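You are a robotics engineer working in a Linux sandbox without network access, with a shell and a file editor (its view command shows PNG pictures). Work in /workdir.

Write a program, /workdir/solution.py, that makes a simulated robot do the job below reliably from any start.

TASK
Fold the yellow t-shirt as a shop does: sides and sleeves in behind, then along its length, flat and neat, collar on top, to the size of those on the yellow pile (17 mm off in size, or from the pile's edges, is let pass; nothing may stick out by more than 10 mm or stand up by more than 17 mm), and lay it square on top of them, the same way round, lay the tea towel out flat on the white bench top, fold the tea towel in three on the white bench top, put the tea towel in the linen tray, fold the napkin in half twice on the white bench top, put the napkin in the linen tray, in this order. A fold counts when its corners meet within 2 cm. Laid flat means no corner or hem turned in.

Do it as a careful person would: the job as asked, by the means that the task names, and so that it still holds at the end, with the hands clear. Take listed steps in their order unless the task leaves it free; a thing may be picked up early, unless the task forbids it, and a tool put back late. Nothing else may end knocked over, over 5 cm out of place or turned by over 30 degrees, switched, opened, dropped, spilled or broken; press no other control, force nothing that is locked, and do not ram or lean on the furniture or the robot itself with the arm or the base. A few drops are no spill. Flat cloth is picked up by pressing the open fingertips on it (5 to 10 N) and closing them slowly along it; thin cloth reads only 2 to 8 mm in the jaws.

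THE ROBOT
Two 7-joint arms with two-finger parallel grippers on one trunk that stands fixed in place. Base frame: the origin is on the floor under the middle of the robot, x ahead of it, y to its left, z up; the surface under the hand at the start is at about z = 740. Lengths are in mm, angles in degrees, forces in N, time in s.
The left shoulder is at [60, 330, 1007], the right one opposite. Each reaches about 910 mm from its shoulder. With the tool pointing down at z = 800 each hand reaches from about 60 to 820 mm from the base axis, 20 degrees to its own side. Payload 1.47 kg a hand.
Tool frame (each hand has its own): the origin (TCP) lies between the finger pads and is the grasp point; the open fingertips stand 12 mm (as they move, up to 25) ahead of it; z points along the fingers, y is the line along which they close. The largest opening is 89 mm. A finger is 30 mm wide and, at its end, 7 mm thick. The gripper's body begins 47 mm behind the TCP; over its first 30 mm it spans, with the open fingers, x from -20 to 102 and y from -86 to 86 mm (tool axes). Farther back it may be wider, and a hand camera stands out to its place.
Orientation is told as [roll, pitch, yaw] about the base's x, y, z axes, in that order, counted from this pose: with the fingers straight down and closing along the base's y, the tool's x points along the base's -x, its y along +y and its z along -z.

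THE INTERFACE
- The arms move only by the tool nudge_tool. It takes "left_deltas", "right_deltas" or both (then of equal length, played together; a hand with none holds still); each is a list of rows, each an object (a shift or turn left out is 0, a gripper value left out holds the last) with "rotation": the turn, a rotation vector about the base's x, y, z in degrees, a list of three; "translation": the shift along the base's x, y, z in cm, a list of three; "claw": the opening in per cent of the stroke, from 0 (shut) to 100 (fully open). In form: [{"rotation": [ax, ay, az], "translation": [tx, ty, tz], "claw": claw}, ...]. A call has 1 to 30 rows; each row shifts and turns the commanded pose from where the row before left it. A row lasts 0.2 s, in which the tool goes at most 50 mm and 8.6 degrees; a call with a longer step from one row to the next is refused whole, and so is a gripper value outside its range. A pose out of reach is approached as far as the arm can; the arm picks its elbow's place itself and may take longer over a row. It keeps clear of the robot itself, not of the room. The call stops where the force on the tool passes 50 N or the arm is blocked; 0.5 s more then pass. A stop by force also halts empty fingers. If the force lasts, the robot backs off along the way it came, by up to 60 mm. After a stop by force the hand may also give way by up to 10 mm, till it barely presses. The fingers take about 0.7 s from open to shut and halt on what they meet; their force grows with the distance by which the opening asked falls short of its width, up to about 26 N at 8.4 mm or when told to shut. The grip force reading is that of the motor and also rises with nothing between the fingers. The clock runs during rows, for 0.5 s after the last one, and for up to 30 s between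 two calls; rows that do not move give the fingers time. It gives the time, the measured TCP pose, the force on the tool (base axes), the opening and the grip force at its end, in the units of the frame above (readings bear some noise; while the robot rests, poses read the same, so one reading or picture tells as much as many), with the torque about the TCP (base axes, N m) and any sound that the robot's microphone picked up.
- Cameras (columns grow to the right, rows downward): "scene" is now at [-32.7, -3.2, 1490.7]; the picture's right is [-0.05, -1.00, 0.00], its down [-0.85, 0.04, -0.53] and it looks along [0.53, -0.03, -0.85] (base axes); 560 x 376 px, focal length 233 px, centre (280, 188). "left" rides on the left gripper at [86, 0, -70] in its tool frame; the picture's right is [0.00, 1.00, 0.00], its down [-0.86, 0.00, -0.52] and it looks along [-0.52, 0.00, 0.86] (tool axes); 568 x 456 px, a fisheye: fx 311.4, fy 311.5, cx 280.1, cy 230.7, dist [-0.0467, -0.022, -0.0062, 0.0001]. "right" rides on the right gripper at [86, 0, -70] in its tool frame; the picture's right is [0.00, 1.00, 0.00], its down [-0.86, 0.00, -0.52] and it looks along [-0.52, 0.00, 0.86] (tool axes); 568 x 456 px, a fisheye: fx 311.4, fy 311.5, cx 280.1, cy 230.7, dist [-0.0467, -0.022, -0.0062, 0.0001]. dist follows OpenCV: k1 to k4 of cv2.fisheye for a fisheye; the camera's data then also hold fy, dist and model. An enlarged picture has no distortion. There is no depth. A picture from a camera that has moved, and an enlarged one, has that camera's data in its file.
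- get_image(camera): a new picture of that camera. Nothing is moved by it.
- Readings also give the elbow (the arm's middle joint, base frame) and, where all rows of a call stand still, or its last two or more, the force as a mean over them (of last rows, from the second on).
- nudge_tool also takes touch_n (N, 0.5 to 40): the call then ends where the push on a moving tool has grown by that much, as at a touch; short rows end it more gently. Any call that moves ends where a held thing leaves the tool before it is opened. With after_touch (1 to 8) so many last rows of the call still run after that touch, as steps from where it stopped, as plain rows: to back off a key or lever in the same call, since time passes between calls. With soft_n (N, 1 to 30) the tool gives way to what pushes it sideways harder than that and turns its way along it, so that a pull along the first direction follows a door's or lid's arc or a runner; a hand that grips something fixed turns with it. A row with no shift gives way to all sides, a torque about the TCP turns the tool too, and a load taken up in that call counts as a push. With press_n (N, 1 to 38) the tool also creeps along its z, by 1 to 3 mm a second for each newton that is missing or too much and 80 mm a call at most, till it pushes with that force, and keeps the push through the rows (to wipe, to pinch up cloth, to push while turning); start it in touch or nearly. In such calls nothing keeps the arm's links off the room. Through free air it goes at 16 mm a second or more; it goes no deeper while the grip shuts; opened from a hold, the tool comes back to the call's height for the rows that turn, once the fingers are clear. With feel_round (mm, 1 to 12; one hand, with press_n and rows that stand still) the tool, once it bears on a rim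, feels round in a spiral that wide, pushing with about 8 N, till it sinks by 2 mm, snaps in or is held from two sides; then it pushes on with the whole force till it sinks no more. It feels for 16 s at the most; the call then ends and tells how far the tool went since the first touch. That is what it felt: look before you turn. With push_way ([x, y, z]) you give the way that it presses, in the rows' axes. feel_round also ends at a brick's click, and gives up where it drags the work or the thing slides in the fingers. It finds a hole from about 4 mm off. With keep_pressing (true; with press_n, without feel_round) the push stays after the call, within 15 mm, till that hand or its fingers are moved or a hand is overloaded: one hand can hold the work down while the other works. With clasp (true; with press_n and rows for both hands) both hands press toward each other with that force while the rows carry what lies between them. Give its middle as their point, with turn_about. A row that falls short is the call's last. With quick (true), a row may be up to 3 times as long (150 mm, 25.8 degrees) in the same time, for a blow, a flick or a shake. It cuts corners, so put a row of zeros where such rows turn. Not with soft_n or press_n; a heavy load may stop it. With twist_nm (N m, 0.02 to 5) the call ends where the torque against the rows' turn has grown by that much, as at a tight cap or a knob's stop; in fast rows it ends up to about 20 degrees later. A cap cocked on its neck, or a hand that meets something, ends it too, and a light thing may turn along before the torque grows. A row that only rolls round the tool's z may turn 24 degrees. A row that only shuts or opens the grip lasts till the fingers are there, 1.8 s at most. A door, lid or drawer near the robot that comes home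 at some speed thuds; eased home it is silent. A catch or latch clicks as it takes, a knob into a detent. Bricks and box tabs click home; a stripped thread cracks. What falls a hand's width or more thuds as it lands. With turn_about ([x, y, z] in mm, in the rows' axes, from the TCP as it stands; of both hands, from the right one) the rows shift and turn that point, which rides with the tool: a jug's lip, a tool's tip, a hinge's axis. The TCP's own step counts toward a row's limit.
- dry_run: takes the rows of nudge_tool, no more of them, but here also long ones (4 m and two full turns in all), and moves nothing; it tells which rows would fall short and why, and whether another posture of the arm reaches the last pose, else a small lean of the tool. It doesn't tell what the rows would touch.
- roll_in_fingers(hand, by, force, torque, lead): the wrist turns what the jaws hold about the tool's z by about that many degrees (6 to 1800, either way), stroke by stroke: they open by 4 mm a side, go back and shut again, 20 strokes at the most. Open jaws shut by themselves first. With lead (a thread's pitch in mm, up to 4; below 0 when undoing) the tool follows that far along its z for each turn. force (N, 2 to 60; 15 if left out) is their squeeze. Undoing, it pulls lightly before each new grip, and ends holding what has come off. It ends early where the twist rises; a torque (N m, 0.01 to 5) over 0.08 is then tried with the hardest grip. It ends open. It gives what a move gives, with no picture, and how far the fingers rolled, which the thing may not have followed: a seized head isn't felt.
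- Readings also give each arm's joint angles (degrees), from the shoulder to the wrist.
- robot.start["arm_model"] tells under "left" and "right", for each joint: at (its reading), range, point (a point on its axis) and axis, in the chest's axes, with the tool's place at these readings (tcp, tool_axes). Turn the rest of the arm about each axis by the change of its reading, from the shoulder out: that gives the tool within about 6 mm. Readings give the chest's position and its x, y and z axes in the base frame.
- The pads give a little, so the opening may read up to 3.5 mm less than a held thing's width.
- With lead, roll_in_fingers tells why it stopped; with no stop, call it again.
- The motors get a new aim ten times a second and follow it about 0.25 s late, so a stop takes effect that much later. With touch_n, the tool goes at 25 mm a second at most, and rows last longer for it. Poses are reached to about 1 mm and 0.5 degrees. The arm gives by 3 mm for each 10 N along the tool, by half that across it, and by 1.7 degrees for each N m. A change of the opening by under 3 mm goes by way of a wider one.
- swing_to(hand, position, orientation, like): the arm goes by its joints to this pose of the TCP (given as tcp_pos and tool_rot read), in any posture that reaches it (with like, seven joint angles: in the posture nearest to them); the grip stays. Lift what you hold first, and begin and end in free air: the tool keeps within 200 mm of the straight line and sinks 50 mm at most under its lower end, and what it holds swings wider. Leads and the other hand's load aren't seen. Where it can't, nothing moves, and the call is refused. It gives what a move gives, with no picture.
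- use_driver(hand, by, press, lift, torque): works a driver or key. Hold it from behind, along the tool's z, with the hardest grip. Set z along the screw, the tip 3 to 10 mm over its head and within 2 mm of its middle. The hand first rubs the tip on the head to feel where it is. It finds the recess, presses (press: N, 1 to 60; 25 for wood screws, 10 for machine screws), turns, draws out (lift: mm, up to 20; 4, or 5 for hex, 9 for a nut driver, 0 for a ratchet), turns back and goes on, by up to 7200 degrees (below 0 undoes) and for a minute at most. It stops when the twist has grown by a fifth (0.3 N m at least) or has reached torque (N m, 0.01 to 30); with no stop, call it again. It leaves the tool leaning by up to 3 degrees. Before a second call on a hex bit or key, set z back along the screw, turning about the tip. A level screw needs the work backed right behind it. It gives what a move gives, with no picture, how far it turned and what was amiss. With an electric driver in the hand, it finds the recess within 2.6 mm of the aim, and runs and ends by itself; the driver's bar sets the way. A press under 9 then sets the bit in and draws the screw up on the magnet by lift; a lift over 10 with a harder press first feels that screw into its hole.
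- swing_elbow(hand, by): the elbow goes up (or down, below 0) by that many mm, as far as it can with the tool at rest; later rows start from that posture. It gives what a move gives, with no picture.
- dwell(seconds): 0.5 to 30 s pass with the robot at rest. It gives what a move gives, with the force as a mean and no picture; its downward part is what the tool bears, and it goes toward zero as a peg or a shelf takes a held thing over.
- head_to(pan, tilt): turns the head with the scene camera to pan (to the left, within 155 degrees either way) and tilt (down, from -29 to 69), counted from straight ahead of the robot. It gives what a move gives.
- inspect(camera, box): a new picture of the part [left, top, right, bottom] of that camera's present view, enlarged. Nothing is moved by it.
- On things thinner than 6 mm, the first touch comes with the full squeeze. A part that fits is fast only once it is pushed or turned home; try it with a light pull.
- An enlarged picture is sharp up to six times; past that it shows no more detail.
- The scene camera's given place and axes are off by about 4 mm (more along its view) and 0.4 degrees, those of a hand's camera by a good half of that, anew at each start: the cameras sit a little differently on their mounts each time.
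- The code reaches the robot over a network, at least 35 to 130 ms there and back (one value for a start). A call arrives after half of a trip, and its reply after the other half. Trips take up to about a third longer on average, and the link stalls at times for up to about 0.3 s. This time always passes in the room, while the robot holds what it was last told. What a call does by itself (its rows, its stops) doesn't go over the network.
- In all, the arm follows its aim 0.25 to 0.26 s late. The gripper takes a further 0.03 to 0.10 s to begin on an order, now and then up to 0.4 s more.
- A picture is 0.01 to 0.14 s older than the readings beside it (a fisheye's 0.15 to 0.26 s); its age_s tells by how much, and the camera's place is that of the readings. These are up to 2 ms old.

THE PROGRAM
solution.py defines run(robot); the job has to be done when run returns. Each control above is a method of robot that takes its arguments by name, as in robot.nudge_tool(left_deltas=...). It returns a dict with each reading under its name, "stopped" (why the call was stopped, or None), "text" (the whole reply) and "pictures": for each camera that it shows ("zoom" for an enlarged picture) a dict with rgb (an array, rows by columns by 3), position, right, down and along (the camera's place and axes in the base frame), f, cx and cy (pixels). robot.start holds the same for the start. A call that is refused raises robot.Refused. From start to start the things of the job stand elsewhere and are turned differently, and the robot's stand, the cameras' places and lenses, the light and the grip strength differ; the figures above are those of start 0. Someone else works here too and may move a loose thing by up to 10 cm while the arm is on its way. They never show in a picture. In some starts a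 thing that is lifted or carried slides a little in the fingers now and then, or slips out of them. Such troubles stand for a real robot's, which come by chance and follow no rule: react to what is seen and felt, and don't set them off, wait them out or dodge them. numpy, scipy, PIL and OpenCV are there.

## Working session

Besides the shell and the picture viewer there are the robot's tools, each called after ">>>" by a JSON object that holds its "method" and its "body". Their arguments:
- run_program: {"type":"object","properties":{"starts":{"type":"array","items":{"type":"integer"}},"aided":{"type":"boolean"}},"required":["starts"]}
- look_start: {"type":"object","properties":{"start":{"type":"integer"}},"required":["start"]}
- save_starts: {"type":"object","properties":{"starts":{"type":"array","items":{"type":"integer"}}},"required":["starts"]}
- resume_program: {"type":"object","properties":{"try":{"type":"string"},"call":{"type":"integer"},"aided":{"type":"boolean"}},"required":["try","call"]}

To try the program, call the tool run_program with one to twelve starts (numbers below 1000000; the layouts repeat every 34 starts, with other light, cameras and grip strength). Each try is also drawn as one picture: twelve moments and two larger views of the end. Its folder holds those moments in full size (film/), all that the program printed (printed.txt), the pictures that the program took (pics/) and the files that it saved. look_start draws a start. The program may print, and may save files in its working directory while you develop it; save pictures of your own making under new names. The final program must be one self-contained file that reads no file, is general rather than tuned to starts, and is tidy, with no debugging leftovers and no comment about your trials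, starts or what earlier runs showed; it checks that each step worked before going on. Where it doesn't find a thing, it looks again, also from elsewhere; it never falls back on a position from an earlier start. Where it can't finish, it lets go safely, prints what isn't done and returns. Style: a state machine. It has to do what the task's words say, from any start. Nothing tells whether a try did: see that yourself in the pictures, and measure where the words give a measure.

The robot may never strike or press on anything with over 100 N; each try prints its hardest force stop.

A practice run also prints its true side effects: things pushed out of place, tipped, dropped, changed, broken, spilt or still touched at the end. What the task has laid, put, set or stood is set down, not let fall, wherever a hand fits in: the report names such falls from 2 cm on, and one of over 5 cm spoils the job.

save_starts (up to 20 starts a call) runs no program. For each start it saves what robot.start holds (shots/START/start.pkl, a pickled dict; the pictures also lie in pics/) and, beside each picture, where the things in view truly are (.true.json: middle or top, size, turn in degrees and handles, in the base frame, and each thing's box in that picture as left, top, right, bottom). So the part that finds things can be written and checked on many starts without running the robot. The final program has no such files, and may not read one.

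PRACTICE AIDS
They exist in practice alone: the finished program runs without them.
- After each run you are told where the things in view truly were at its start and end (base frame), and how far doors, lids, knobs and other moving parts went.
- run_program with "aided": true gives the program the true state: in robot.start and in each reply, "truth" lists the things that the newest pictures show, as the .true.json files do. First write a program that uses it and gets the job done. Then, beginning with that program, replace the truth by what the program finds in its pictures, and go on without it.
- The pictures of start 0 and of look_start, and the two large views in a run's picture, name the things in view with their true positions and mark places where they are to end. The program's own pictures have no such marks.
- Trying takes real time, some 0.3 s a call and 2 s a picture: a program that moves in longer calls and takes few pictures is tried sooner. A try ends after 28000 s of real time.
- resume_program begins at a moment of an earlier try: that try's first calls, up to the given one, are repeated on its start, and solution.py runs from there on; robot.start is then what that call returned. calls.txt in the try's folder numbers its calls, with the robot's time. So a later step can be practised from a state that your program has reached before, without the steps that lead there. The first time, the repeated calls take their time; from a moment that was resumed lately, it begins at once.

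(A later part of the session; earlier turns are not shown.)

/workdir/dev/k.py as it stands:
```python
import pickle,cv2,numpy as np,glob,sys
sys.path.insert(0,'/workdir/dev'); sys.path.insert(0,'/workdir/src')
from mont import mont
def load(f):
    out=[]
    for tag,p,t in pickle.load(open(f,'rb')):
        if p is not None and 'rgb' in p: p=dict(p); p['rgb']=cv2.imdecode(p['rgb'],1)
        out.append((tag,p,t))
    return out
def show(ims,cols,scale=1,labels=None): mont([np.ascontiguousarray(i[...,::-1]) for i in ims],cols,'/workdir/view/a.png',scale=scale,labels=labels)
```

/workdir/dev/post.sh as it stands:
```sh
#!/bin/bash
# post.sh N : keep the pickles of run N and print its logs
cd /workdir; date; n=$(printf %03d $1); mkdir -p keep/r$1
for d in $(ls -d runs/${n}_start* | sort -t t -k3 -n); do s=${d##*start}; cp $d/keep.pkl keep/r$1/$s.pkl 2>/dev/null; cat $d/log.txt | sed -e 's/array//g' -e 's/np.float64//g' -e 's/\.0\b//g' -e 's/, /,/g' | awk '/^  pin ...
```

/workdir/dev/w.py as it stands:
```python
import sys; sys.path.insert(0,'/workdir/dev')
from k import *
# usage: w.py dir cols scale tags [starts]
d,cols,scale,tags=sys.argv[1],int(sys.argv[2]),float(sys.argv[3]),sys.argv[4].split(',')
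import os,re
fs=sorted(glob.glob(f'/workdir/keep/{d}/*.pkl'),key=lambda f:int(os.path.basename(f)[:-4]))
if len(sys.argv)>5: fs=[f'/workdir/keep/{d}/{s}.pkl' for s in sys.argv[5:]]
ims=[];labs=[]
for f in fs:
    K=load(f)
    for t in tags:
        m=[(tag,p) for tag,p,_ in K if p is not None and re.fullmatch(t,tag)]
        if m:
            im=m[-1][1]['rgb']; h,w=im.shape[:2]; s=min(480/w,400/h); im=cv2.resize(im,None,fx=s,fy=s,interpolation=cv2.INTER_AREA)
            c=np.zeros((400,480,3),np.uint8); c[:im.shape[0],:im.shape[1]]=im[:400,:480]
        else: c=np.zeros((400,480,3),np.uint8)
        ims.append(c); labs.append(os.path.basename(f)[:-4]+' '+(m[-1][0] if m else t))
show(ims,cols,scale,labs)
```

>>> {"method": "run_program", "body": {"starts": [0,2,3,5,8,10,11,12,15,17,26,29], "aided": true}}

```text
start 0: the program ran to its end; ended at 396 s after 185 calls; force stops 0; side effects: none; picture: runs/028_start0/film.png
truly, at the start (base frame, mm): yellow t-shirt middle [456.0, 120.0, 742.0], its own corners (two of the hem, then the upper outer ends) [[225.0, 287.0, 742.0], [225.0, -46.0, 742.0], [571.0, -132.0, 743.0], [571.0, 372.0, 743.0]], the middle of its top edge [659.0, 120.0, 742.0], 100% lying open; tea towel middle [357.0, 483.0, 758.0], its own corners [[300.0, 550.0, 741.0], [388.0, 618.0, 752.0], [407.0, 367.0, 741.0], [280.0, 355.0, 741.0]], 28% lying open; white bench top top [565.0, 120.0, 740.0], turned 90.0 degrees; tray top [602.0, 702.0, 745.0], turned -95.0 degrees; napkin middle [387.0, -344.0, 740.0], its own corners [[219.0, -254.0, 740.0], [298.0, -513.0, 740.0], [555.0, -432.0, 740.0], [478.0, -177.0, 740.0]], 100% lying open; linen tray middle [602.0, 702.0, 755.0], turned -95.0 degrees; folded yellow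 t-shirt middle [632.0, -317.0, 771.0], turned -88.0 degrees; folded yellow t-shirt middle [637.0, -310.0, 750.0], turned -91.0 degrees
truly, at the end (base frame, mm): yellow t-shirt middle [844.0, -630.0, 766.0], its own corners (two of the hem, then the upper outer ends) [[765.0, -588.0, 741.0], [757.0, -654.0, 741.0], [820.0, -619.0, 741.0], [845.0, -523.0, 741.0]], the middle of its top edge [898.0, -688.0, 744.0], 23% lying open; tea towel middle [598.0, 699.0, 748.0], its own corners [[506.0, 564.0, 749.0], [536.0, 856.0, 746.0], [693.0, 834.0, 746.0], [669.0, 550.0, 746.0]], 37% lying open; white bench top top [565.0, 120.0, 740.0], turned 90.0 degrees; tray top [600.0, 700.0, 745.0], turned -95.0 degrees; napkin middle [603.0, 713.0, 757.0], its own corners [[553.0, 655.0, 761.0], [570.0, 698.0, 750.0], [529.0, 669.0, 767.0], [546.0, 658.0, 760.0]], 18% lying open; linen tray middle [600.0, 700.0, 755.0], turned -95.0 degrees; folded yellow t-shirt middle [632.0, -316.0, 771.0], turned -88.0 degrees; folded yellow t-shirt middle [638.0, -310.0, 750.0], turned -91.0 degrees

start 2: the program ran to its end; ended at 419 s after 188 calls; force stops 0; side effects: none; picture: runs/028_start2/film.png
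truly, at the start (base frame, mm): yellow t-shirt middle [456.0, 70.0, 742.0], its own corners (two of the hem, then the upper outer ends) [[224.0, 237.0, 742.0], [225.0, -96.0, 742.0], [571.0, -182.0, 743.0], [571.0, 323.0, 743.0]], the middle of its top edge [659.0, 70.0, 742.0], 100% lying open; tea towel middle [357.0, 433.0, 758.0], its own corners [[300.0, 500.0, 741.0], [387.0, 568.0, 752.0], [407.0, 317.0, 741.0], [280.0, 305.0, 741.0]], 28% lying open; white bench top top [565.0, 70.0, 740.0], turned 90.0 degrees; tray top [704.0, 574.0, 745.0], turned -97.0 degrees; napkin middle [363.0, -372.0, 740.0], its own corners [[196.0, -280.0, 740.0], [271.0, -539.0, 740.0], [530.0, -464.0, 740.0], [455.0, -205.0, 740.0]], 100% lying open; linen tray middle [704.0, 574.0, 755.0], turned -97.0 degrees; folded yellow t-shirt middle [754.0, -271.0, 771.0], turned -101.0 degrees; folded yellow t-shirt middle [761.0, -266.0, 750.0], turned -104.0 degrees
truly, at the end (base frame, mm): yellow t-shirt middle [843.0, -628.0, 774.0], its own corners (two of the hem, then the upper outer ends) [[775.0, -565.0, 742.0], [777.0, -615.0, 741.0], [817.0, -645.0, 741.0], [822.0, -544.0, 741.0]], the middle of its top edge [902.0, -699.0, 742.0], 18% lying open; tea towel middle [711.0, 583.0, 748.0], its own corners [[618.0, 449.0, 752.0], [666.0, 741.0, 746.0], [781.0, 728.0, 756.0], [775.0, 448.0, 746.0]], 34% lying open; white bench top top [565.0, 70.0, 740.0], turned 90.0 degrees; tray top [709.0, 577.0, 745.0], turned -97.0 degrees; napkin middle [724.0, 585.0, 753.0], its own corners [[666.0, 549.0, 751.0], [677.0, 585.0, 748.0], [678.0, 529.0, 762.0], [666.0, 538.0, 765.0]], 13% lying open; linen tray middle [709.0, 577.0, 755.0], turned -97.0 degrees; folded yellow t-shirt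 middle [754.0, -271.0, 771.0], turned -101.0 degrees

start 3: the program ran to its end; ended at 423 s after 194 calls; force stops 0; side effects: none; picture: runs/028_start3/film.png
truly, at the start (base frame, mm): yellow t-shirt middle [456.0, 20.0, 742.0], its own corners (two of the hem, then the upper outer ends) [[224.0, 187.0, 742.0], [225.0, -146.0, 742.0], [571.0, -232.0, 743.0], [571.0, 273.0, 743.0]], the middle of its top edge [659.0, 20.0, 742.0], 100% lying open; tea towel middle [357.0, 383.0, 758.0], its own corners [[300.0, 450.0, 741.0], [387.0, 518.0, 752.0], [407.0, 267.0, 741.0], [280.0, 255.0, 741.0]], 28% lying open; white bench top top [565.0, 20.0, 740.0], turned 90.0 degrees; tray top [746.0, 478.0, 745.0], turned 84.0 degrees; napkin middle [367.0, -411.0, 740.0], its own corners [[239.0, -269.0, 740.0], [226.0, -539.0, 740.0], [495.0, -552.0, 740.0], [509.0, -283.0, 740.0]], 100% lying open; folded yellow t-shirt middle [645.0, -354.0, 771.0], turned -90.0 degrees; folded yellow t-shirt middle [651.0, -348.0, 750.0], turned -93.0 degrees
truly, at the end (base frame, mm): yellow t-shirt middle [837.0, -620.0, 774.0], its own corners (two of the hem, then the upper outer ends) [[777.0, -583.0, 742.0], [781.0, -625.0, 741.0], [830.0, -649.0, 741.0], [849.0, -558.0, 741.0]], the middle of its top edge [912.0, -590.0, 762.0], 16% lying open; tea towel middle [755.0, 478.0, 749.0], its own corners [[665.0, 337.0, 752.0], [696.0, 631.0, 746.0], [835.0, 617.0, 748.0], [824.0, 338.0, 746.0]], 37% lying open; white bench top top [565.0, 20.0, 740.0], turned 90.0 degrees; tray top [748.0, 480.0, 745.0], turned 84.0 degrees; napkin middle [754.0, 481.0, 752.0], its own corners [[704.0, 428.0, 774.0], [707.0, 437.0, 754.0], [696.0, 444.0,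 763.0], [716.0, 456.0, 753.0]], 14% lying open; linen tray middle [748.0, 480.0, 755.0], turned 84.0 degrees; folded yellow t-shirt middle [645.0, -354.0, 771.0], turned -90.0 degrees; folded yellow t-shirt middle [651.0, -348.0, 750.0], turned -93.0 degrees

start 5: the program ran to its end; ended at 406 s after 189 calls; force stops 0; side effects: ew tray was pushed out of place; picture: runs/028_start5/film.png
truly, at the start (base frame, mm): yellow t-shirt middle [456.0, 20.0, 742.0], its own corners (two of the hem, then the upper outer ends) [[224.0, 187.0, 742.0], [225.0, -146.0, 742.0], [571.0, -232.0, 743.0], [571.0, 273.0, 743.0]], the middle of its top edge [659.0, 20.0, 742.0], 100% lying open; tea towel middle [357.0, 383.0, 758.0], its own corners [[300.0, 450.0, 741.0], [387.0, 518.0, 752.0], [407.0, 267.0, 741.0], [280.0, 255.0, 741.0]], 28% lying open; white bench top top [565.0, 20.0, 740.0], turned 90.0 degrees; tray top [640.0, 499.0, 745.0], turned 96.0 degrees; napkin middle [375.0, -413.0, 740.0], its own corners [[243.0, -275.0, 740.0], [238.0, -545.0, 740.0], [508.0, -550.0, 740.0], [513.0, -280.0, 740.0]], 100% lying open; linen tray middle [640.0, 499.0, 755.0], turned 96.0 degrees; folded yellow t-shirt middle [794.0, -233.0, 771.0], turned -95.0 degrees
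truly, at the end (base frame, mm): yellow t-shirt middle [848.0, -639.0, 766.0], its own corners (two of the hem, then the upper outer ends) [[770.0, -586.0, 742.0], [773.0, -644.0, 741.0], [818.0, -634.0, 741.0], [832.0, -534.0, 741.0]], the middle of its top edge [892.0, -714.0, 742.0], 21% lying open; tea towel middle [650.0, 59.0, 757.0], its own corners [[471.0, 113.0, 742.0], [605.0, 238.0, 746.0], [767.0, 148.0, 746.0], [759.0, -123.0, 771.0]], 54% lying open; white bench top top [565.0, 20.0, 740.0], turned 90.0 degrees; tray top [671.0, 70.0, 745.0], turned 90.0 degrees; napkin middle [680.0, 79.0, 766.0], its own corners [[639.0, 18.0, 775.0], [622.0, 49.0, 767.0], [644.0, 11.0, 776.0], [652.0, 45.0, 767.0]], 12% lying open

start 8: the program did not end by itself; ended at 300 s after 133 calls; force stops 0; side effects: the physics blew up; ew tray was pushed out of place; ew napkin is still touched; pressed on wally+ with the arm or base; pressed on show rail with the arm or base; pressed on table with the arm or base; picture: runs/028_start8/film.png
truly, at the start (base frame, mm): yellow t-shirt middle [456.0, 20.0, 742.0], its own corners (two of the hem, then the upper outer ends) [[225.0, 187.0, 742.0], [225.0, -146.0, 742.0], [571.0, -232.0, 743.0], [571.0, 272.0, 743.0]], the middle of its top edge [659.0, 20.0, 742.0], 100% lying open; tea towel middle [357.0, 383.0, 758.0], its own corners [[300.0, 450.0, 741.0], [388.0, 518.0, 752.0], [407.0, 267.0, 741.0], [280.0, 255.0, 741.0]], 28% lying open; white bench top top [565.0, 20.0, 740.0], turned 90.0 degrees; tray top [697.0, 553.0, 745.0], turned 104.0 degrees; napkin middle [368.0, -408.0, 740.0], its own corners [[250.0, -258.0, 740.0], [218.0, -526.0, 740.0], [486.0, -558.0, 740.0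], [518.0, -290.0, 740.0]], 100% lying open; folded yellow t-shirt middle [650.0, -355.0, 771.0], turned -87.0 degrees; folded yellow t-shirt middle [656.0, -348.0, 750.0], turned -89.0 degrees

start 10: the program ran to its end; ended at 335 s after 157 calls; force stops 0; side effects: ew tray was pushed out of place; picture: runs/028_start10/film.png
truly, at the start (base frame, mm): yellow t-shirt middle [456.0, 70.0, 742.0], its own corners (two of the hem, then the upper outer ends) [[224.0, 237.0, 742.0], [225.0, -96.0, 742.0], [571.0, -182.0, 743.0], [571.0, 323.0, 743.0]], the middle of its top edge [659.0, 70.0, 742.0], 100% lying open; tea towel middle [357.0, 433.0, 758.0], its own corners [[300.0, 500.0, 741.0], [387.0, 568.0, 752.0], [407.0, 317.0, 741.0], [280.0, 305.0, 741.0]], 28% lying open; white bench top top [565.0, 70.0, 740.0], turned 90.0 degrees; tray top [679.0, 525.0, 745.0], turned -21.0 degrees; napkin middle [334.0, -362.0, 740.0], its own corners [[187.0, -241.0, 740.0], [213.0, -509.0, 740.0], [482.0, -483.0, 740.0], [455.0, -214.0, 740.0]], 100% lying open; linen tray middle [679.0, 525.0, 755.0], turned -21.0 degrees
truly, at the end (base frame, mm): yellow t-shirt middle [839.0, -637.0, 770.0], its own corners (two of the hem, then the upper outer ends) [[763.0, -593.0, 742.0], [744.0, -630.0, 741.0], [830.0, -662.0, 741.0], [813.0, -556.0, 741.0]], the middle of its top edge [854.0, -584.0, 774.0], 20% lying open; tea towel middle [628.0, -12.0, 757.0], its own corners [[634.0, -108.0, 746.0], [489.0, 10.0, 741.0], [565.0, 127.0, 772.0], [762.0, -64.0, 769.0]], 29% lying open; white bench top top [565.0, 70.0, 740.0], turned 90.0 degrees; tray top [673.0, 60.0, 745.0], turned -91.0 degrees; napkin middle [395.0, -57.0, 742.0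], its own corners [[269.0, 13.0, 740.0], [264.0, -106.0, 740.0], [527.0, -119.0, 740.0], [517.0, -34.0, 740.0]], 43% lying open; folded yellow t-shirt middle [709.0, -313.0, 771.0], turned -80.0 degrees; folded yellow t-shirt middle [713.0, -306.0, 750.0], turned -82.0 degrees

start 11: the program ran to its end; ended at 347 s after 163 calls; force stops 0; side effects: none; picture: runs/028_start11/film.png
truly, at the start (base frame, mm): yellow t-shirt middle [456.0, -30.0, 742.0], its own corners (two of the hem, then the upper outer ends) [[225.0, 137.0, 742.0], [225.0, -196.0, 742.0], [571.0, -282.0, 743.0], [571.0, 222.0, 743.0]], the middle of its top edge [659.0, -30.0, 742.0], 100% lying open; tea towel middle [357.0, 333.0, 758.0], its own corners [[300.0, 400.0, 741.0], [388.0, 468.0, 752.0], [407.0, 217.0, 741.0], [280.0, 205.0, 741.0]], 28% lying open; white bench top top [565.0, -30.0, 740.0], turned 90.0 degrees; tray top [565.0, 643.0, 745.0], turned -8.0 degrees; napkin middle [386.0, -473.0, 740.0], its own corners [[256.0, -333.0, 740.0], [246.0, -603.0, 740.0], [516.0, -613.0, 740.0], [526.0, -343.0, 740.0]], 100% lying open
truly, at the end (base frame, mm): yellow t-shirt middle [842.0, -625.0, 767.0], its own corners (two of the hem, then the upper outer ends) [[767.0, -580.0, 741.0], [767.0, -638.0, 742.0], [829.0, -644.0, 741.0], [792.0, -523.0, 741.0]], the middle of its top edge [920.0, -689.0, 742.0], 21% lying open; tea towel middle [578.0, 654.0, 749.0], its own corners [[728.0, 584.0, 746.0], [431.0, 590.0, 746.0], [430.0, 715.0, 748.0], [698.0, 714.0, 771.0]], 34% lying open; white bench top top [565.0, -30.0, 740.0], turned 90.0 degrees; tray top [572.0, 646.0, 745.0], turned -8.0 degrees; napkin middle [400.0, -50.0, 741.0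], its own corners [[262.0, 2.0, 740.0], [270.0, -113.0, 740.0], [537.0, -121.0, 740.0], [524.0, 38.0, 740.0]], 56% lying open; linen tray middle [572.0, 646.0, 755.0], turned -8.0 degrees; folded yellow t-shirt middle [692.0, -431.0, 771.0], turned -92.0 degrees; folded yellow t-shirt middle [698.0, -425.0, 750.0], turned -95.0 degrees

start 12: the program ran to its end; ended at 375 s after 160 calls; force stops 1, the hardest at 50 N; side effects: none; picture: runs/028_start12/film.png
truly, at the start (base frame, mm): yellow t-shirt middle [456.0, 70.0, 742.0], its own corners (two of the hem, then the upper outer ends) [[224.0, 237.0, 742.0], [225.0, -96.0, 742.0], [571.0, -182.0, 743.0], [571.0, 323.0, 743.0]], the middle of its top edge [659.0, 70.0, 742.0], 100% lying open; tea towel middle [357.0, 433.0, 758.0], its own corners [[300.0, 500.0, 741.0], [387.0, 568.0, 752.0], [407.0, 317.0, 741.0], [280.0, 305.0, 741.0]], 28% lying open; white bench top top [565.0, 70.0, 740.0], turned 90.0 degrees; tray top [727.0, 635.0, 745.0], turned -5.0 degrees; napkin middle [365.0, -383.0, 740.0], its own corners [[220.0, -259.0, 740.0], [241.0, -528.0, 740.0], [510.0, -507.0, 740.0], [489.0, -238.0, 740.0]], 100% lying open; folded yellow t-shirt middle [730.0, -322.0, 771.0], turned -56.0 degrees; linen tray middle [727.0, 635.0, 755.0], turned -5.0 degrees; folded yellow t-shirt middle [731.0, -314.0, 750.0], turned -59.0 degrees
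truly, at the end (base frame, mm): yellow t-shirt middle [838.0, -628.0, 770.0], its own corners (two of the hem, then the upper outer ends) [[758.0, -590.0, 741.0], [764.0, -631.0, 741.0], [833.0, -657.0, 741.0], [822.0, -562.0, 741.0]], the middle of its top edge [878.0, -566.0, 778.0], 19% lying open; tea towel middle [728.0, 640.0, 748.0], its own corners [[858.0, 536.0, 749.0], [568.0, 575.0, 746.0], [586.0, 729.0, 746.0], [866.0, 721.0, 748.0]], 41% lying open; white bench top top [565.0, 70.0, 740.0], turned 90.0 degrees; tray top [725.0, 637.0, 745.0], turned -5.0 degrees; napkin middle [446.0, -19.0, 752.0], its own corners [[341.0, -90.0, 742.0], [357.0, -100.0, 754.0], [535.0, -25.0, 741.0], [517.0, -33.0, 746.0]], 21% lying open; linen tray middle [725.0, 637.0, 755.0], turned -5.0 degrees; folded yellow t-shirt middle [730.0, -322.0, 771.0], turned -56.0 degrees; folded yellow t-shirt middle [731.0, -314.0, 750.0], turned -59.0 degrees

start 15: the program did not end by itself; ended at 287 s after 136 calls; force stops 0; side effects: the physics blew up; ew tray was pushed out of place; ew napkin is still touched; pressed on wally+ with the arm or base; pressed on show rail with the arm or base; pressed on table with the arm or base; picture: runs/028_start15/film.png
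truly, at the start (base frame, mm): yellow t-shirt middle [456.0, 20.0, 742.0], its own corners (two of the hem, then the upper outer ends) [[225.0, 187.0, 742.0], [225.0, -146.0, 742.0], [571.0, -232.0, 743.0], [571.0, 272.0, 743.0]], the middle of its top edge [659.0, 20.0, 742.0], 100% lying open; tea towel middle [357.0, 383.0, 758.0], its own corners [[300.0, 450.0, 741.0], [388.0, 518.0, 752.0], [407.0, 267.0, 741.0], [280.0, 255.0, 741.0]], 28% lying open; white bench top top [565.0, 20.0, 740.0], turned 90.0 degrees; tray top [649.0, 594.0, 745.0], turned -178.0 degrees; napkin middle [399.0, -421.0, 740.0], its own corners [[250.0, -301.0, 740.0], [279.0, -570.0, 740.0], [548.0, -541.0, 740.0], [519.0, -272.0, 740.0]], 100% lying open; linen tray middle [649.0, 594.0, 755.0], turned -178.0 degrees

start 17: the program ran to its end; ended at 371 s after 162 calls; force stops 0; side effects: none; picture: runs/028_start17/film.png
truly, at the start (base frame, mm): yellow t-shirt middle [456.0, 20.0, 742.0], its own corners (two of the hem, then the upper outer ends) [[225.0, 187.0, 742.0], [225.0, -146.0, 742.0], [571.0, -232.0, 743.0], [571.0, 272.0, 743.0]], the middle of its top edge [659.0, 20.0, 742.0], 100% lying open; tea towel middle [357.0, 383.0, 758.0], its own corners [[300.0, 450.0, 741.0], [388.0, 518.0, 752.0], [407.0, 267.0, 741.0], [280.0, 255.0, 741.0]], 28% lying open; white bench top top [565.0, 20.0, 740.0], turned 90.0 degrees; tray top [673.0, 612.0, 745.0], turned -136.0 degrees; napkin middle [384.0, -412.0, 740.0], its own corners [[242.0, -284.0, 740.0], [256.0, -554.0, 740.0], [526.0, -540.0, 740.0], [512.0, -270.0, 740.0]], 100% lying open; linen tray middle [673.0, 612.0, 755.0], turned -136.0 degrees
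truly, at the end (base frame, mm): yellow t-shirt middle [839.0, -626.0, 771.0], its own corners (two of the hem, then the upper outer ends) [[755.0, -573.0, 742.0], [763.0, -627.0, 741.0], [823.0, -624.0, 741.0], [852.0, -529.0, 741.0]], the middle of its top edge [888.0, -707.0, 741.0], 20% lying open; tea towel middle [680.0, 600.0, 747.0], its own corners [[524.0, 555.0, 751.0], [734.0, 758.0, 746.0], [835.0, 651.0, 746.0], [629.0, 451.0, 746.0]], 36% lying open; white bench top top [565.0, 20.0, 740.0], turned 90.0 degrees; tray top [671.0, 607.0, 745.0], turned -136.0 degrees; napkin middle [403.0, -56.0, 740.0], its own corners [[267.0, -26.0, 740.0], [287.0, -101.0, 740.0], [535.0, -103.0, 740.0], [522.0, -2.0, 740.0]], 33% lying open; linen tray middle [671.0, 607.0, 755.0], turned -136.0 degrees; folded yellow t-shirt middle [755.0, -325.0, 771.0], turned -59.0 degrees; folded yellow t-shirt middle [756.0, -316.0, 750.0], turned -61.0 degrees

start 26: the program ran to its end; ended at 332 s after 158 calls; force stops 1, the hardest at 50 N; side effects: ew tray was pushed out of place; picture: runs/028_start26/film.png
truly, at the start (base frame, mm): yellow t-shirt middle [506.0, 20.0, 742.0], its own corners (two of the hem, then the upper outer ends) [[274.0, 187.0, 742.0], [275.0, -146.0, 742.0], [621.0, -232.0, 743.0], [621.0, 273.0, 743.0]], the middle of its top edge [709.0, 20.0, 742.0], 100% lying open; tea towel middle [407.0, 383.0, 758.0], its own corners [[350.0, 450.0, 741.0], [437.0, 518.0, 752.0], [457.0, 267.0, 741.0], [330.0, 255.0, 741.0]], 28% lying open; white bench top top [615.0, 20.0, 740.0], turned 90.0 degrees; tray top [775.0, 597.0, 745.0], turned -149.0 degrees; napkin middle [414.0, -415.0, 740.0], its own corners [[288.0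, -271.0, 740.0], [271.0, -541.0, 740.0], [540.0, -558.0, 740.0], [558.0, -289.0, 740.0]], 100% lying open
truly, at the end (base frame, mm): yellow t-shirt middle [843.0, -627.0, 769.0], its own corners (two of the hem, then the upper outer ends) [[769.0, -598.0, 742.0], [769.0, -655.0, 742.0], [809.0, -629.0, 741.0], [810.0, -544.0, 741.0]], the middle of its top edge [903.0, -703.0, 743.0], 20% lying open; tea towel middle [680.0, 53.0, 752.0], its own corners [[626.0, -85.0, 746.0], [631.0, 204.0, 746.0], [546.0, 92.0, 753.0], [759.0, -69.0, 762.0]], 39% lying open; white bench top top [615.0, 20.0, 740.0], turned 90.0 degrees; tray top [682.0, 58.0, 745.0], turned -91.0 degrees; napkin middle [357.0, -27.0, 751.0], its own corners [[265.0, -30.0, 740.0], [283.0, -39.0, 743.0], [448.0, -90.0, 741.0], [470.0, -68.0, 746.0]], 27% lying open; folded yellow t-shirt middle [696.0, -411.0, 771.0], turned -75.0 degrees; folded yellow t-shirt middle [700.0, -404.0, 750.0], turned -78.0 degrees

start 29: the program ran to its end; ended at 191 s after 90 calls; force stops 0; side effects: none; picture: runs/028_start29/film.png
truly, at the start (base frame, mm): yellow t-shirt middle [456.0, 70.0, 742.0], its own corners (two of the hem, then the upper outer ends) [[225.0, 237.0, 742.0], [225.0, -96.0, 742.0], [571.0, -182.0, 743.0], [571.0, 322.0, 743.0]], the middle of its top edge [659.0, 70.0, 742.0], 100% lying open; tea towel middle [357.0, 433.0, 758.0], its own corners [[300.0, 500.0, 741.0], [388.0, 568.0, 752.0], [407.0, 317.0, 741.0], [280.0, 305.0, 741.0]], 28% lying open; white bench top top [565.0, 70.0, 740.0], turned 90.0 degrees; tray top [774.0, 616.0, 745.0], turned -75.0 degrees; napkin middle [385.0, -369.0, 740.0], its own corners [[231.0, -256.0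, 740.0], [272.0, -523.0, 740.0], [539.0, -482.0, 740.0], [498.0, -215.0, 740.0]], 100% lying open; folded yellow t-shirt middle [653.0, -318.0, 771.0], turned -84.0 degrees; folded yellow t-shirt middle [658.0, -311.0, 750.0], turned -87.0 degrees; linen tray middle [774.0, 616.0, 755.0], turned -75.0 degrees
truly, at the end (base frame, mm): yellow t-shirt middle [844.0, -634.0, 769.0], its own corners (two of the hem, then the upper outer ends) [[764.0, -585.0, 742.0], [760.0, -640.0, 741.0], [816.0, -633.0, 741.0], [830.0, -535.0, 741.0]], the middle of its top edge [877.0, -714.0, 742.0], 20% lying open; tea towel middle [505.0, 7.0, 751.0], its own corners [[356.0, 57.0, 744.0], [583.0, 181.0, 741.0], [463.0, -169.0, 741.0], [402.0, 70.0, 742.0]], 43% lying open; white bench top top [565.0, 70.0, 740.0], turned 90.0 degrees; tray top [774.0, 616.0, 745.0], turned -75.0 degrees; napkin middle [387.0, -29.0, 740.0], its own corners [[327.0, 104.0, 740.0], [224.0, -67.0, 740.0], [442.0, -192.0, 740.0], [498.0, -47.0, 740.0]], 64% lying open; folded yellow t-shirt middle [653.0, -318.0, 771.0], turned -84.0 degrees; folded yellow t-shirt middle [658.0, -311.0, 750.0], turned -87.0 degrees; linen tray middle [774.0, 616.0, 755.0], turned -75.0 degrees
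```

```bash
cd /workdir && dev/post.sh 28 | sed -e 's/\[[0-9]*\/[0-9]*\] //' | cut -c1-170 | grep -v '^ lane\|^ parked True (.*err \[.\{1,2\},.\{1,2\}\]$'; python3 dev/w.py r28 4 0.7 'tray1:l' && cp view/a.png view/b.png;  python3 dev/w.py r28 6 0.55 'half:sz,quart:sz,tray2:l'
```

```text
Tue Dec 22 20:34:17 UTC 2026

L 0  p(r6.7 )
 flat (568,108) -2.8deg 441x290 [-1,7,3,6] sides [294,437,283,439] top 11 0.99 p(l2.3 r2.4)
  SHORT flat far as the arm can: row 3 (row 3: joint 1,5 at its end (1 is at the shoulder); short by 23 mm and 5 degrees) right_tcp_pos: [320.7,-5.3,863.9] right_tool_rot
  SHORT flat far as the arm can: row 1 (row 1: joint 1,5 at its end (1 is at the shoulder); short by 21 mm and 1 degrees) right_tcp_pos: [322,-4.2,895] right_tool_rot: [-
 three (419,114) -2.5deg 154x295 slid 6 DCBA [[-57,-146],[-67,148],[72,144],[65,-140]] top 28
 parked True (671,85) 0.3deg 210x349 err [1,-3] p(l6.9 r3.4)
 tray True DCBA [[-80,-144],[-77,150],[80,140],[84,-142]] top 26 0.37
 slid (405,-55) 4.5deg 262x244 p(l1.8 r1.6)
 half (396,10) 7.5deg 265x113 [[-135,-57],[-125,-50],[142,-50],[132,-50]] top 17 p(l2.8 )
 quart (368,65) 82.7deg 119x112 SPREAD 38 [[-68,39],[-31,34],[-58,60],[-61,46]] top 22 0.2 p(l2 )
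 tray True SPREAD 49 [[-44,-45],[-30,-4],[-70,-31],[-51,-42]] top 40 0.17
 back True [-2,-3] -0.3

L 2 edge_drop=2.5 quarter_at=28 crease_drop=0 half_op=60 p(r5.1 )
 flat (576,59) 0.1deg 434x286 [-4,9,6,12] sides [291,429,275,431] top 15 0.96 p(l2.4 r2.4)
  SHORT flat far as the arm can: row 2 (row 2: joint 1,5 at its end (1 is at the shoulder); short by 11 mm and 1 degrees) right_tcp_pos: [340.9,-64,925.2] right_tool_rot:
 three (440,59) -1.7deg 149x297 slid -6 DCBA [[-62,-147],[-69,147],[34,151],[60,-129]] top 25
 parked True (678,60) 0.2deg 207x344 err [8,-1] p(l4.1 r7.6)
 tray True DCBA [[-81,-144],[-69,152],[47,154],[75,-126]] top 27 0.34
 slid (388,-56) 6.2deg 262x265 p(l0.1 r0) p(l1.4 r1.4)
 half (380,-4) 4.1deg 263x87 [[-135,-41],[-122,-46],[143,-4],[121,-51]] top 10 p(l2.6 )
 quart (358,50) 80.2deg 118x83 SPREAD 45 [[-53,36],[-23,47],[-61,22],[-47,45]] top 15 0.16 p(l1.8 )
 tray True SPREAD 49 [[-44,-37],[-38,1],[-38,-48],[-45,-46]] top 32 0.13
 back True [2,4] -0.2

L 3 edge_drop=5 quarter_at=45 quarter_drag=110 crease_in=4 crease_op=36 p(r4.2 )
 flat (581,57) 0.9deg 440x290 [-2,8,7,10] sides [292,431,276,433] top 14 0.98 p(l2.3 r2.5)
 three (432,53) 1.2deg 147x298 slid 3 DCBA [[-73,-141],[-69,151],[72,141],[67,-137]] top 16
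 parked True (670,59) 0.0deg 209x349 err [0,-1] p(l7.7 r8)
 tray True DCBA [[-68,-151],[-68,146],[70,146],[90,-133]] top 26 0.36
 slid (399,-66) 1.0deg 265x257 p(l0 r0.1) p(l0.1 r1.7) p(l1.5 )
 half (402,-1) -1.8deg 260x67 [[-132,-41],[-130,-3],[126,-37],[100,-32]] top 18 p(l1.7 )
 quart (413,48) 69.4deg 117x79 SPREAD 40 [[-58,56],[-55,30],[-51,40],[-25,33]] top 16 0.15 p(l1.4 )
 tray True SPREAD 29 [[-39,-55],[-38,-46],[-50,-39],[-30,-27]] top 34 0.14
 back True [2,2] -0.2

L 5 edge_drop=7 quarter_at=55 quarter_tilt=-14 half_op=50 p(r4.8 )
 flat (585,68) -0.1deg 440x290 [0,6,7,10] sides [292,426,278,437] top 15 0.98 p(l2.4 r2.4)
 three (436,68) 0.1deg 148x297 slid 2 DCBA [[-70,-137],[-67,155],[71,143],[67,-138]] top 15
 parked True (670,65) -0.1deg 209x349 err [0,-1] p(l6.3 r2.8)
 tray True DCBA [[-204,15],[-65,170],[96,75],[92,-194]] top 47 0.54
 slid (399,-52) -0.2deg 270x269 p(l0.1 r0) p(l0 r0) p(l1.6 r1.4)
 half (398,13) 0.4deg 273x74 [[-140,-20],[-122,-39],[140,-29],[106,-32]] top 13 p(l2.2 )
 quart (424,62) 84.6deg 128x75 SPREAD 34 [[-61,23],[-33,43],[-65,33],[-34,23]] top 15 0.15 p(l2.5 )
 tray True SPREAD 44 [[-31,-47],[-48,-16],[-26,-54],[-18,-20]] top 39 0.12
EXC Failed('the linen tray is not in sight') ['File "solution.py",line 1051,in guarded','File "solution.py",line 1099,in job','File "solution.py",line 904,in find_tray','

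L 8 edge_in=12 edge_op=48 quarter_at=35 quarter_op=48 crease_in=16 crease_op=56 p(r5.2 )
 flat (577,58) 0.9deg 437x289 [-2,6,6,12] sides [294,431,277,436] top 13 0.99 p(l2.3 r2.4)
 three (431,56) 0.5deg 154x294 slid 5 DCBA [[-55,-148],[-68,144],[68,144],[65,-133]] top 26
 parked True (669,62) 0.3deg 206x343 err [-1,2] p(l6.3 r7.3)
 tray True DCBA [[-60,-149],[-67,143],[77,146],[83,-139]] top 25 0.35
 slid (400,-54) 0.4deg 268x268 p(l0 r0)
EXC Halted('stopped in row 1: the simulation cannot go on; the commanded pose is now the measured one') ['File "solution.py",line 549,in pinch','File "solution.py",line 4

L 10 edge_in=12 edge_op=48 edge_drop=5 quarter_at=28 quarter_tilt=0 quarter_drag=40 half_op=60 p(r4.1 )
 flat (570,62) 0.6deg 441x290 [-1,6,7,6] sides [294,441,280,438] top 12 0.98 p(l2.5 r2.5)
  SHORT flat far as the arm can: row 2 (row 2: joint 1,5 at its end (1 is at the shoulder); short by 31 mm and 1 degrees) right_tcp_pos: [329.3,-62.8,924] right_tool_rot:
 three (422,59) 1.0deg 152x295 slid 3 DCBA [[-61,-147],[-69,145],[72,145],[63,-136]] top 29
 parked True (670,60) -0.2deg 211x350 err [0,0] p(l6.8 r6.2)
  STOP carry nudge_tool stopped in row 3 (left hand): the held thing left the tool; the commanded pose is now the measured one
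 tray False DCBA [[-35,-168],[-182,-49],[-105,67],[92,-124]] top 60 0.29
 slid (395,-53) -4.1deg 264x263 p(l0.2 r0) p(l0 r0) p(l0 r2)
 half failed
EXC Failed('the linen tray is not in sight') ['File "solution.py",line 1051,in guarded','File "solution.py",line 1099,in job','File "solution.py",line 904,in find_tray','

L 11 edge_tilt=-12 quarter_at=45 quarter_tilt=-14 quarter_op=78 crease_drop=4 p(r5.2 )
 flat (581,63) -0.3deg 439x289 [0,5,7,11] sides [292,434,277,434] top 12 0.98 p(l2.4 r2.6)
  SHORT flat far as the arm can: row 2 (row 2: joint 1,5 at its end (1 is at the shoulder); short by 18 mm and 0 degrees) right_tcp_pos: [339.9,-57,923.2] right_tool_rot:
 three (442,63) -2.9deg 150x296 slid -6 DCBA [[-61,-151],[-72,143],[32,152],[61,-125]] top 26
 parked True (674,65) 0.2deg 209x348 err [4,5] p(l4.3 r5.5)
 tray True DCBA [[-45,-164],[-79,131],[44,149],[80,-116]] top 34 0.34
 slid (398,-52) -0.1deg 269x269 p(l0.2 r0) p(l0.1 r0.7) p(l0 )
 half failed
 back True [5,2] 0.3

L 12 edge_tilt=-12 edge_drop=5 quarter_at=20 quarter_drag=110 napkin_tilt=22 half_op=60 p(r5 )
 flat (565,69) -1.1deg 436x289 [-1,4,5,11] sides [293,423,279,437] top 17 0.99 p(l2.7 r2.6)
 three (419,70) -1.2deg 146x296 slid 1 DCBA [[-70,-139],[-69,152],[70,144],[67,-139]] top 15
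 parked True (674,62) 0.4deg 207x346 err [4,2] p(l8.4 r14)
 tray True DCBA [[-91,-136],[-76,156],[80,149],[93,-129]] top 25 0.4
 slid (399,-53) 0.6deg 268x269 p(l0.1 r0) p(l1 r2.1)
  STOP slid nudge_tool stopped in row 4 (left hand): the held thing left the tool; the commanded pose is now the measured one
  SHORT slid ached as far as the arm can: row 1 (row 1: the arm would meet the robot's body; short by 26 mm and 0 degrees) right_tcp_pos: [500.2,89.4,797.1] right_tool_ro
  SHORT slid ached as far as the arm can: row 1 (row 1: the arm would meet the robot's body; short by 47 mm and 0 degrees) right_tcp_pos: [500.3,53.5,827.2] right_tool_ro
  STOP slid swing_to stopped (left hand): the force on the tool passed its limit at 50 N (the readings are from after the stop); the commanded pose is 
 half failed
 back True [-2,1] 0.1

L 15 edge_in=28 edge_op=80 quarter_at=55 quarter_op=78 crease_drag=80 p(r5.1 )
 flat (565,78) -2.6deg 436x288 [-1,8,2,7] sides [293,438,282,433] top 12 0.99 p(l2.6 r2.4)
 three (417,84) -2.7deg 146x295 slid 3 DCBA [[-71,-139],[-68,151],[75,145],[67,-140]] top 13
 parked True (667,59) 0.1deg 208x348 err [-3,-1] p(l14.3 r12.6)
 tray True DCBA [[-62,-141],[-68,153],[69,145],[89,-143]] top 29 0.36
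 slid (399,-63) -2.3deg 261x245 p(l0 r1.1)
EXC Halted('stopped in row 1: the simulation cannot go on; the commanded pose is now the measured one') ['File "solution.py",line 549,in pinch','File "solution.py",line 4

L 17 edge_in=10 edge_op=64 quarter_at=35 quarter_roll=25 napkin_tilt=8 crease_roll=10 p(r4.1 )
 flat (569,61) 0.1deg 439x289 [-2,4,7,7] sides [293,438,281,437] top 10 0.98 p(l2.5 r2.4)
  SHORT flat far as the arm can: row 2 (row 2: joint 1,5 at its end (1 is at the shoulder); short by 31 mm and 0 degrees) right_tcp_pos: [329.3,-61.8,923.6] right_tool_ro
 three (421,60) 0.3deg 146x295 slid 2 DCBA [[-72,-138],[-69,152],[72,146],[69,-139]] top 12
 parked True (671,61) 0.3deg 208x347 err [1,1] p(l9.9 r12.3)
 tray True DCBA [[-65,-143],[-64,150],[84,147],[84,-139]] top 20 0.35
 slid (401,-58) 1.4deg 265x261 p(l0.1 r0) p(l0.2 r0.1) p(l0 r0.3)
 half failed
 back True [-3,-3] 0.1

L 26 edge_in=6 edge_op=36 quarter_at=40 quarter_tilt=25 half_op=50 napkin_tilt=22 crease_roll=45 p(r4.6 )
 flat (583,62) -0.9deg 441x291 [1,8,10,12] sides [291,430,277,434] top 12 0.99 p(l2.3 r2.5)
 three (445,64) -3.7deg 149x300 slid -7 DCBA [[-64,-149],[-69,144],[34,151],[62,-125]] top 23
 parked True (671,61) -0.1deg 209x347 err [-2,1] p(l2.5 r6.6)
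 tray True DCBA [[-45,-146],[-40,143],[-125,31],[88,-129]] top 44 0.39
 slid (401,-48) 0.7deg 269x270 p(l0 r0) p(l2 r1)
  STOP slid nudge_tool stopped in row 6 (right hand): the held thing left the tool; the commanded pose is now the measured one
  SHORT slid ached as far as the arm can: row 1 (row 1: the arm would meet the robot's body; short by 28 mm and 0 degrees) right_tcp_pos: [502.3,95.4,795.3] right_tool_ro
  SHORT slid ached as far as the arm can: row 1 (row 1: the arm would meet the robot's body; short by 46 mm and 0 degrees) right_tcp_pos: [501.9,61.2,823.2] right_tool_ro
  STOP slid swing_to stopped (left hand): the force on the tool passed its limit at 50 N (the readings are from after the stop); the commanded pose is 
 half failed
EXC Failed('the linen tray is not in sight') ['File "solution.py",line 1051,in guarded','File "solution.py",line 1099,in job','File "solution.py",line 904,in find_tray','

L 29 edge_in=28 edge_op=80 edge_drop=5 edge_pace=9 quarter_at=40 quarter_op=48 quarter_tilt=-14 crease_in=0 crease_op=40 p(r4.9 )
  STOP heap nudge_tool stopped in row 4 (left hand): the held thing left the tool; the commanded pose is now the measured one
 pull failed
 slid (638,-106) -33.3deg 768x218 p(l0.1 r0.1) p(l0 r0.1)
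  STOP slid nudge_tool stopped in row 17 (right hand): the held thing left the tool; the commanded pose is now the measured one p(l0.1 r0.1)
 half failed
```

```bash
cd /workdir; ls -la view/*.png | tail -3
```

```text
-rw-r--r-- 1 agent agent 2711594 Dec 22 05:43 view/m0.png
-rw-r--r-- 1 agent agent 2689156 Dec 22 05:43 view/m1.png
-rw-r--r-- 1 agent agent 2148931 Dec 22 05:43 view/m2.png
```

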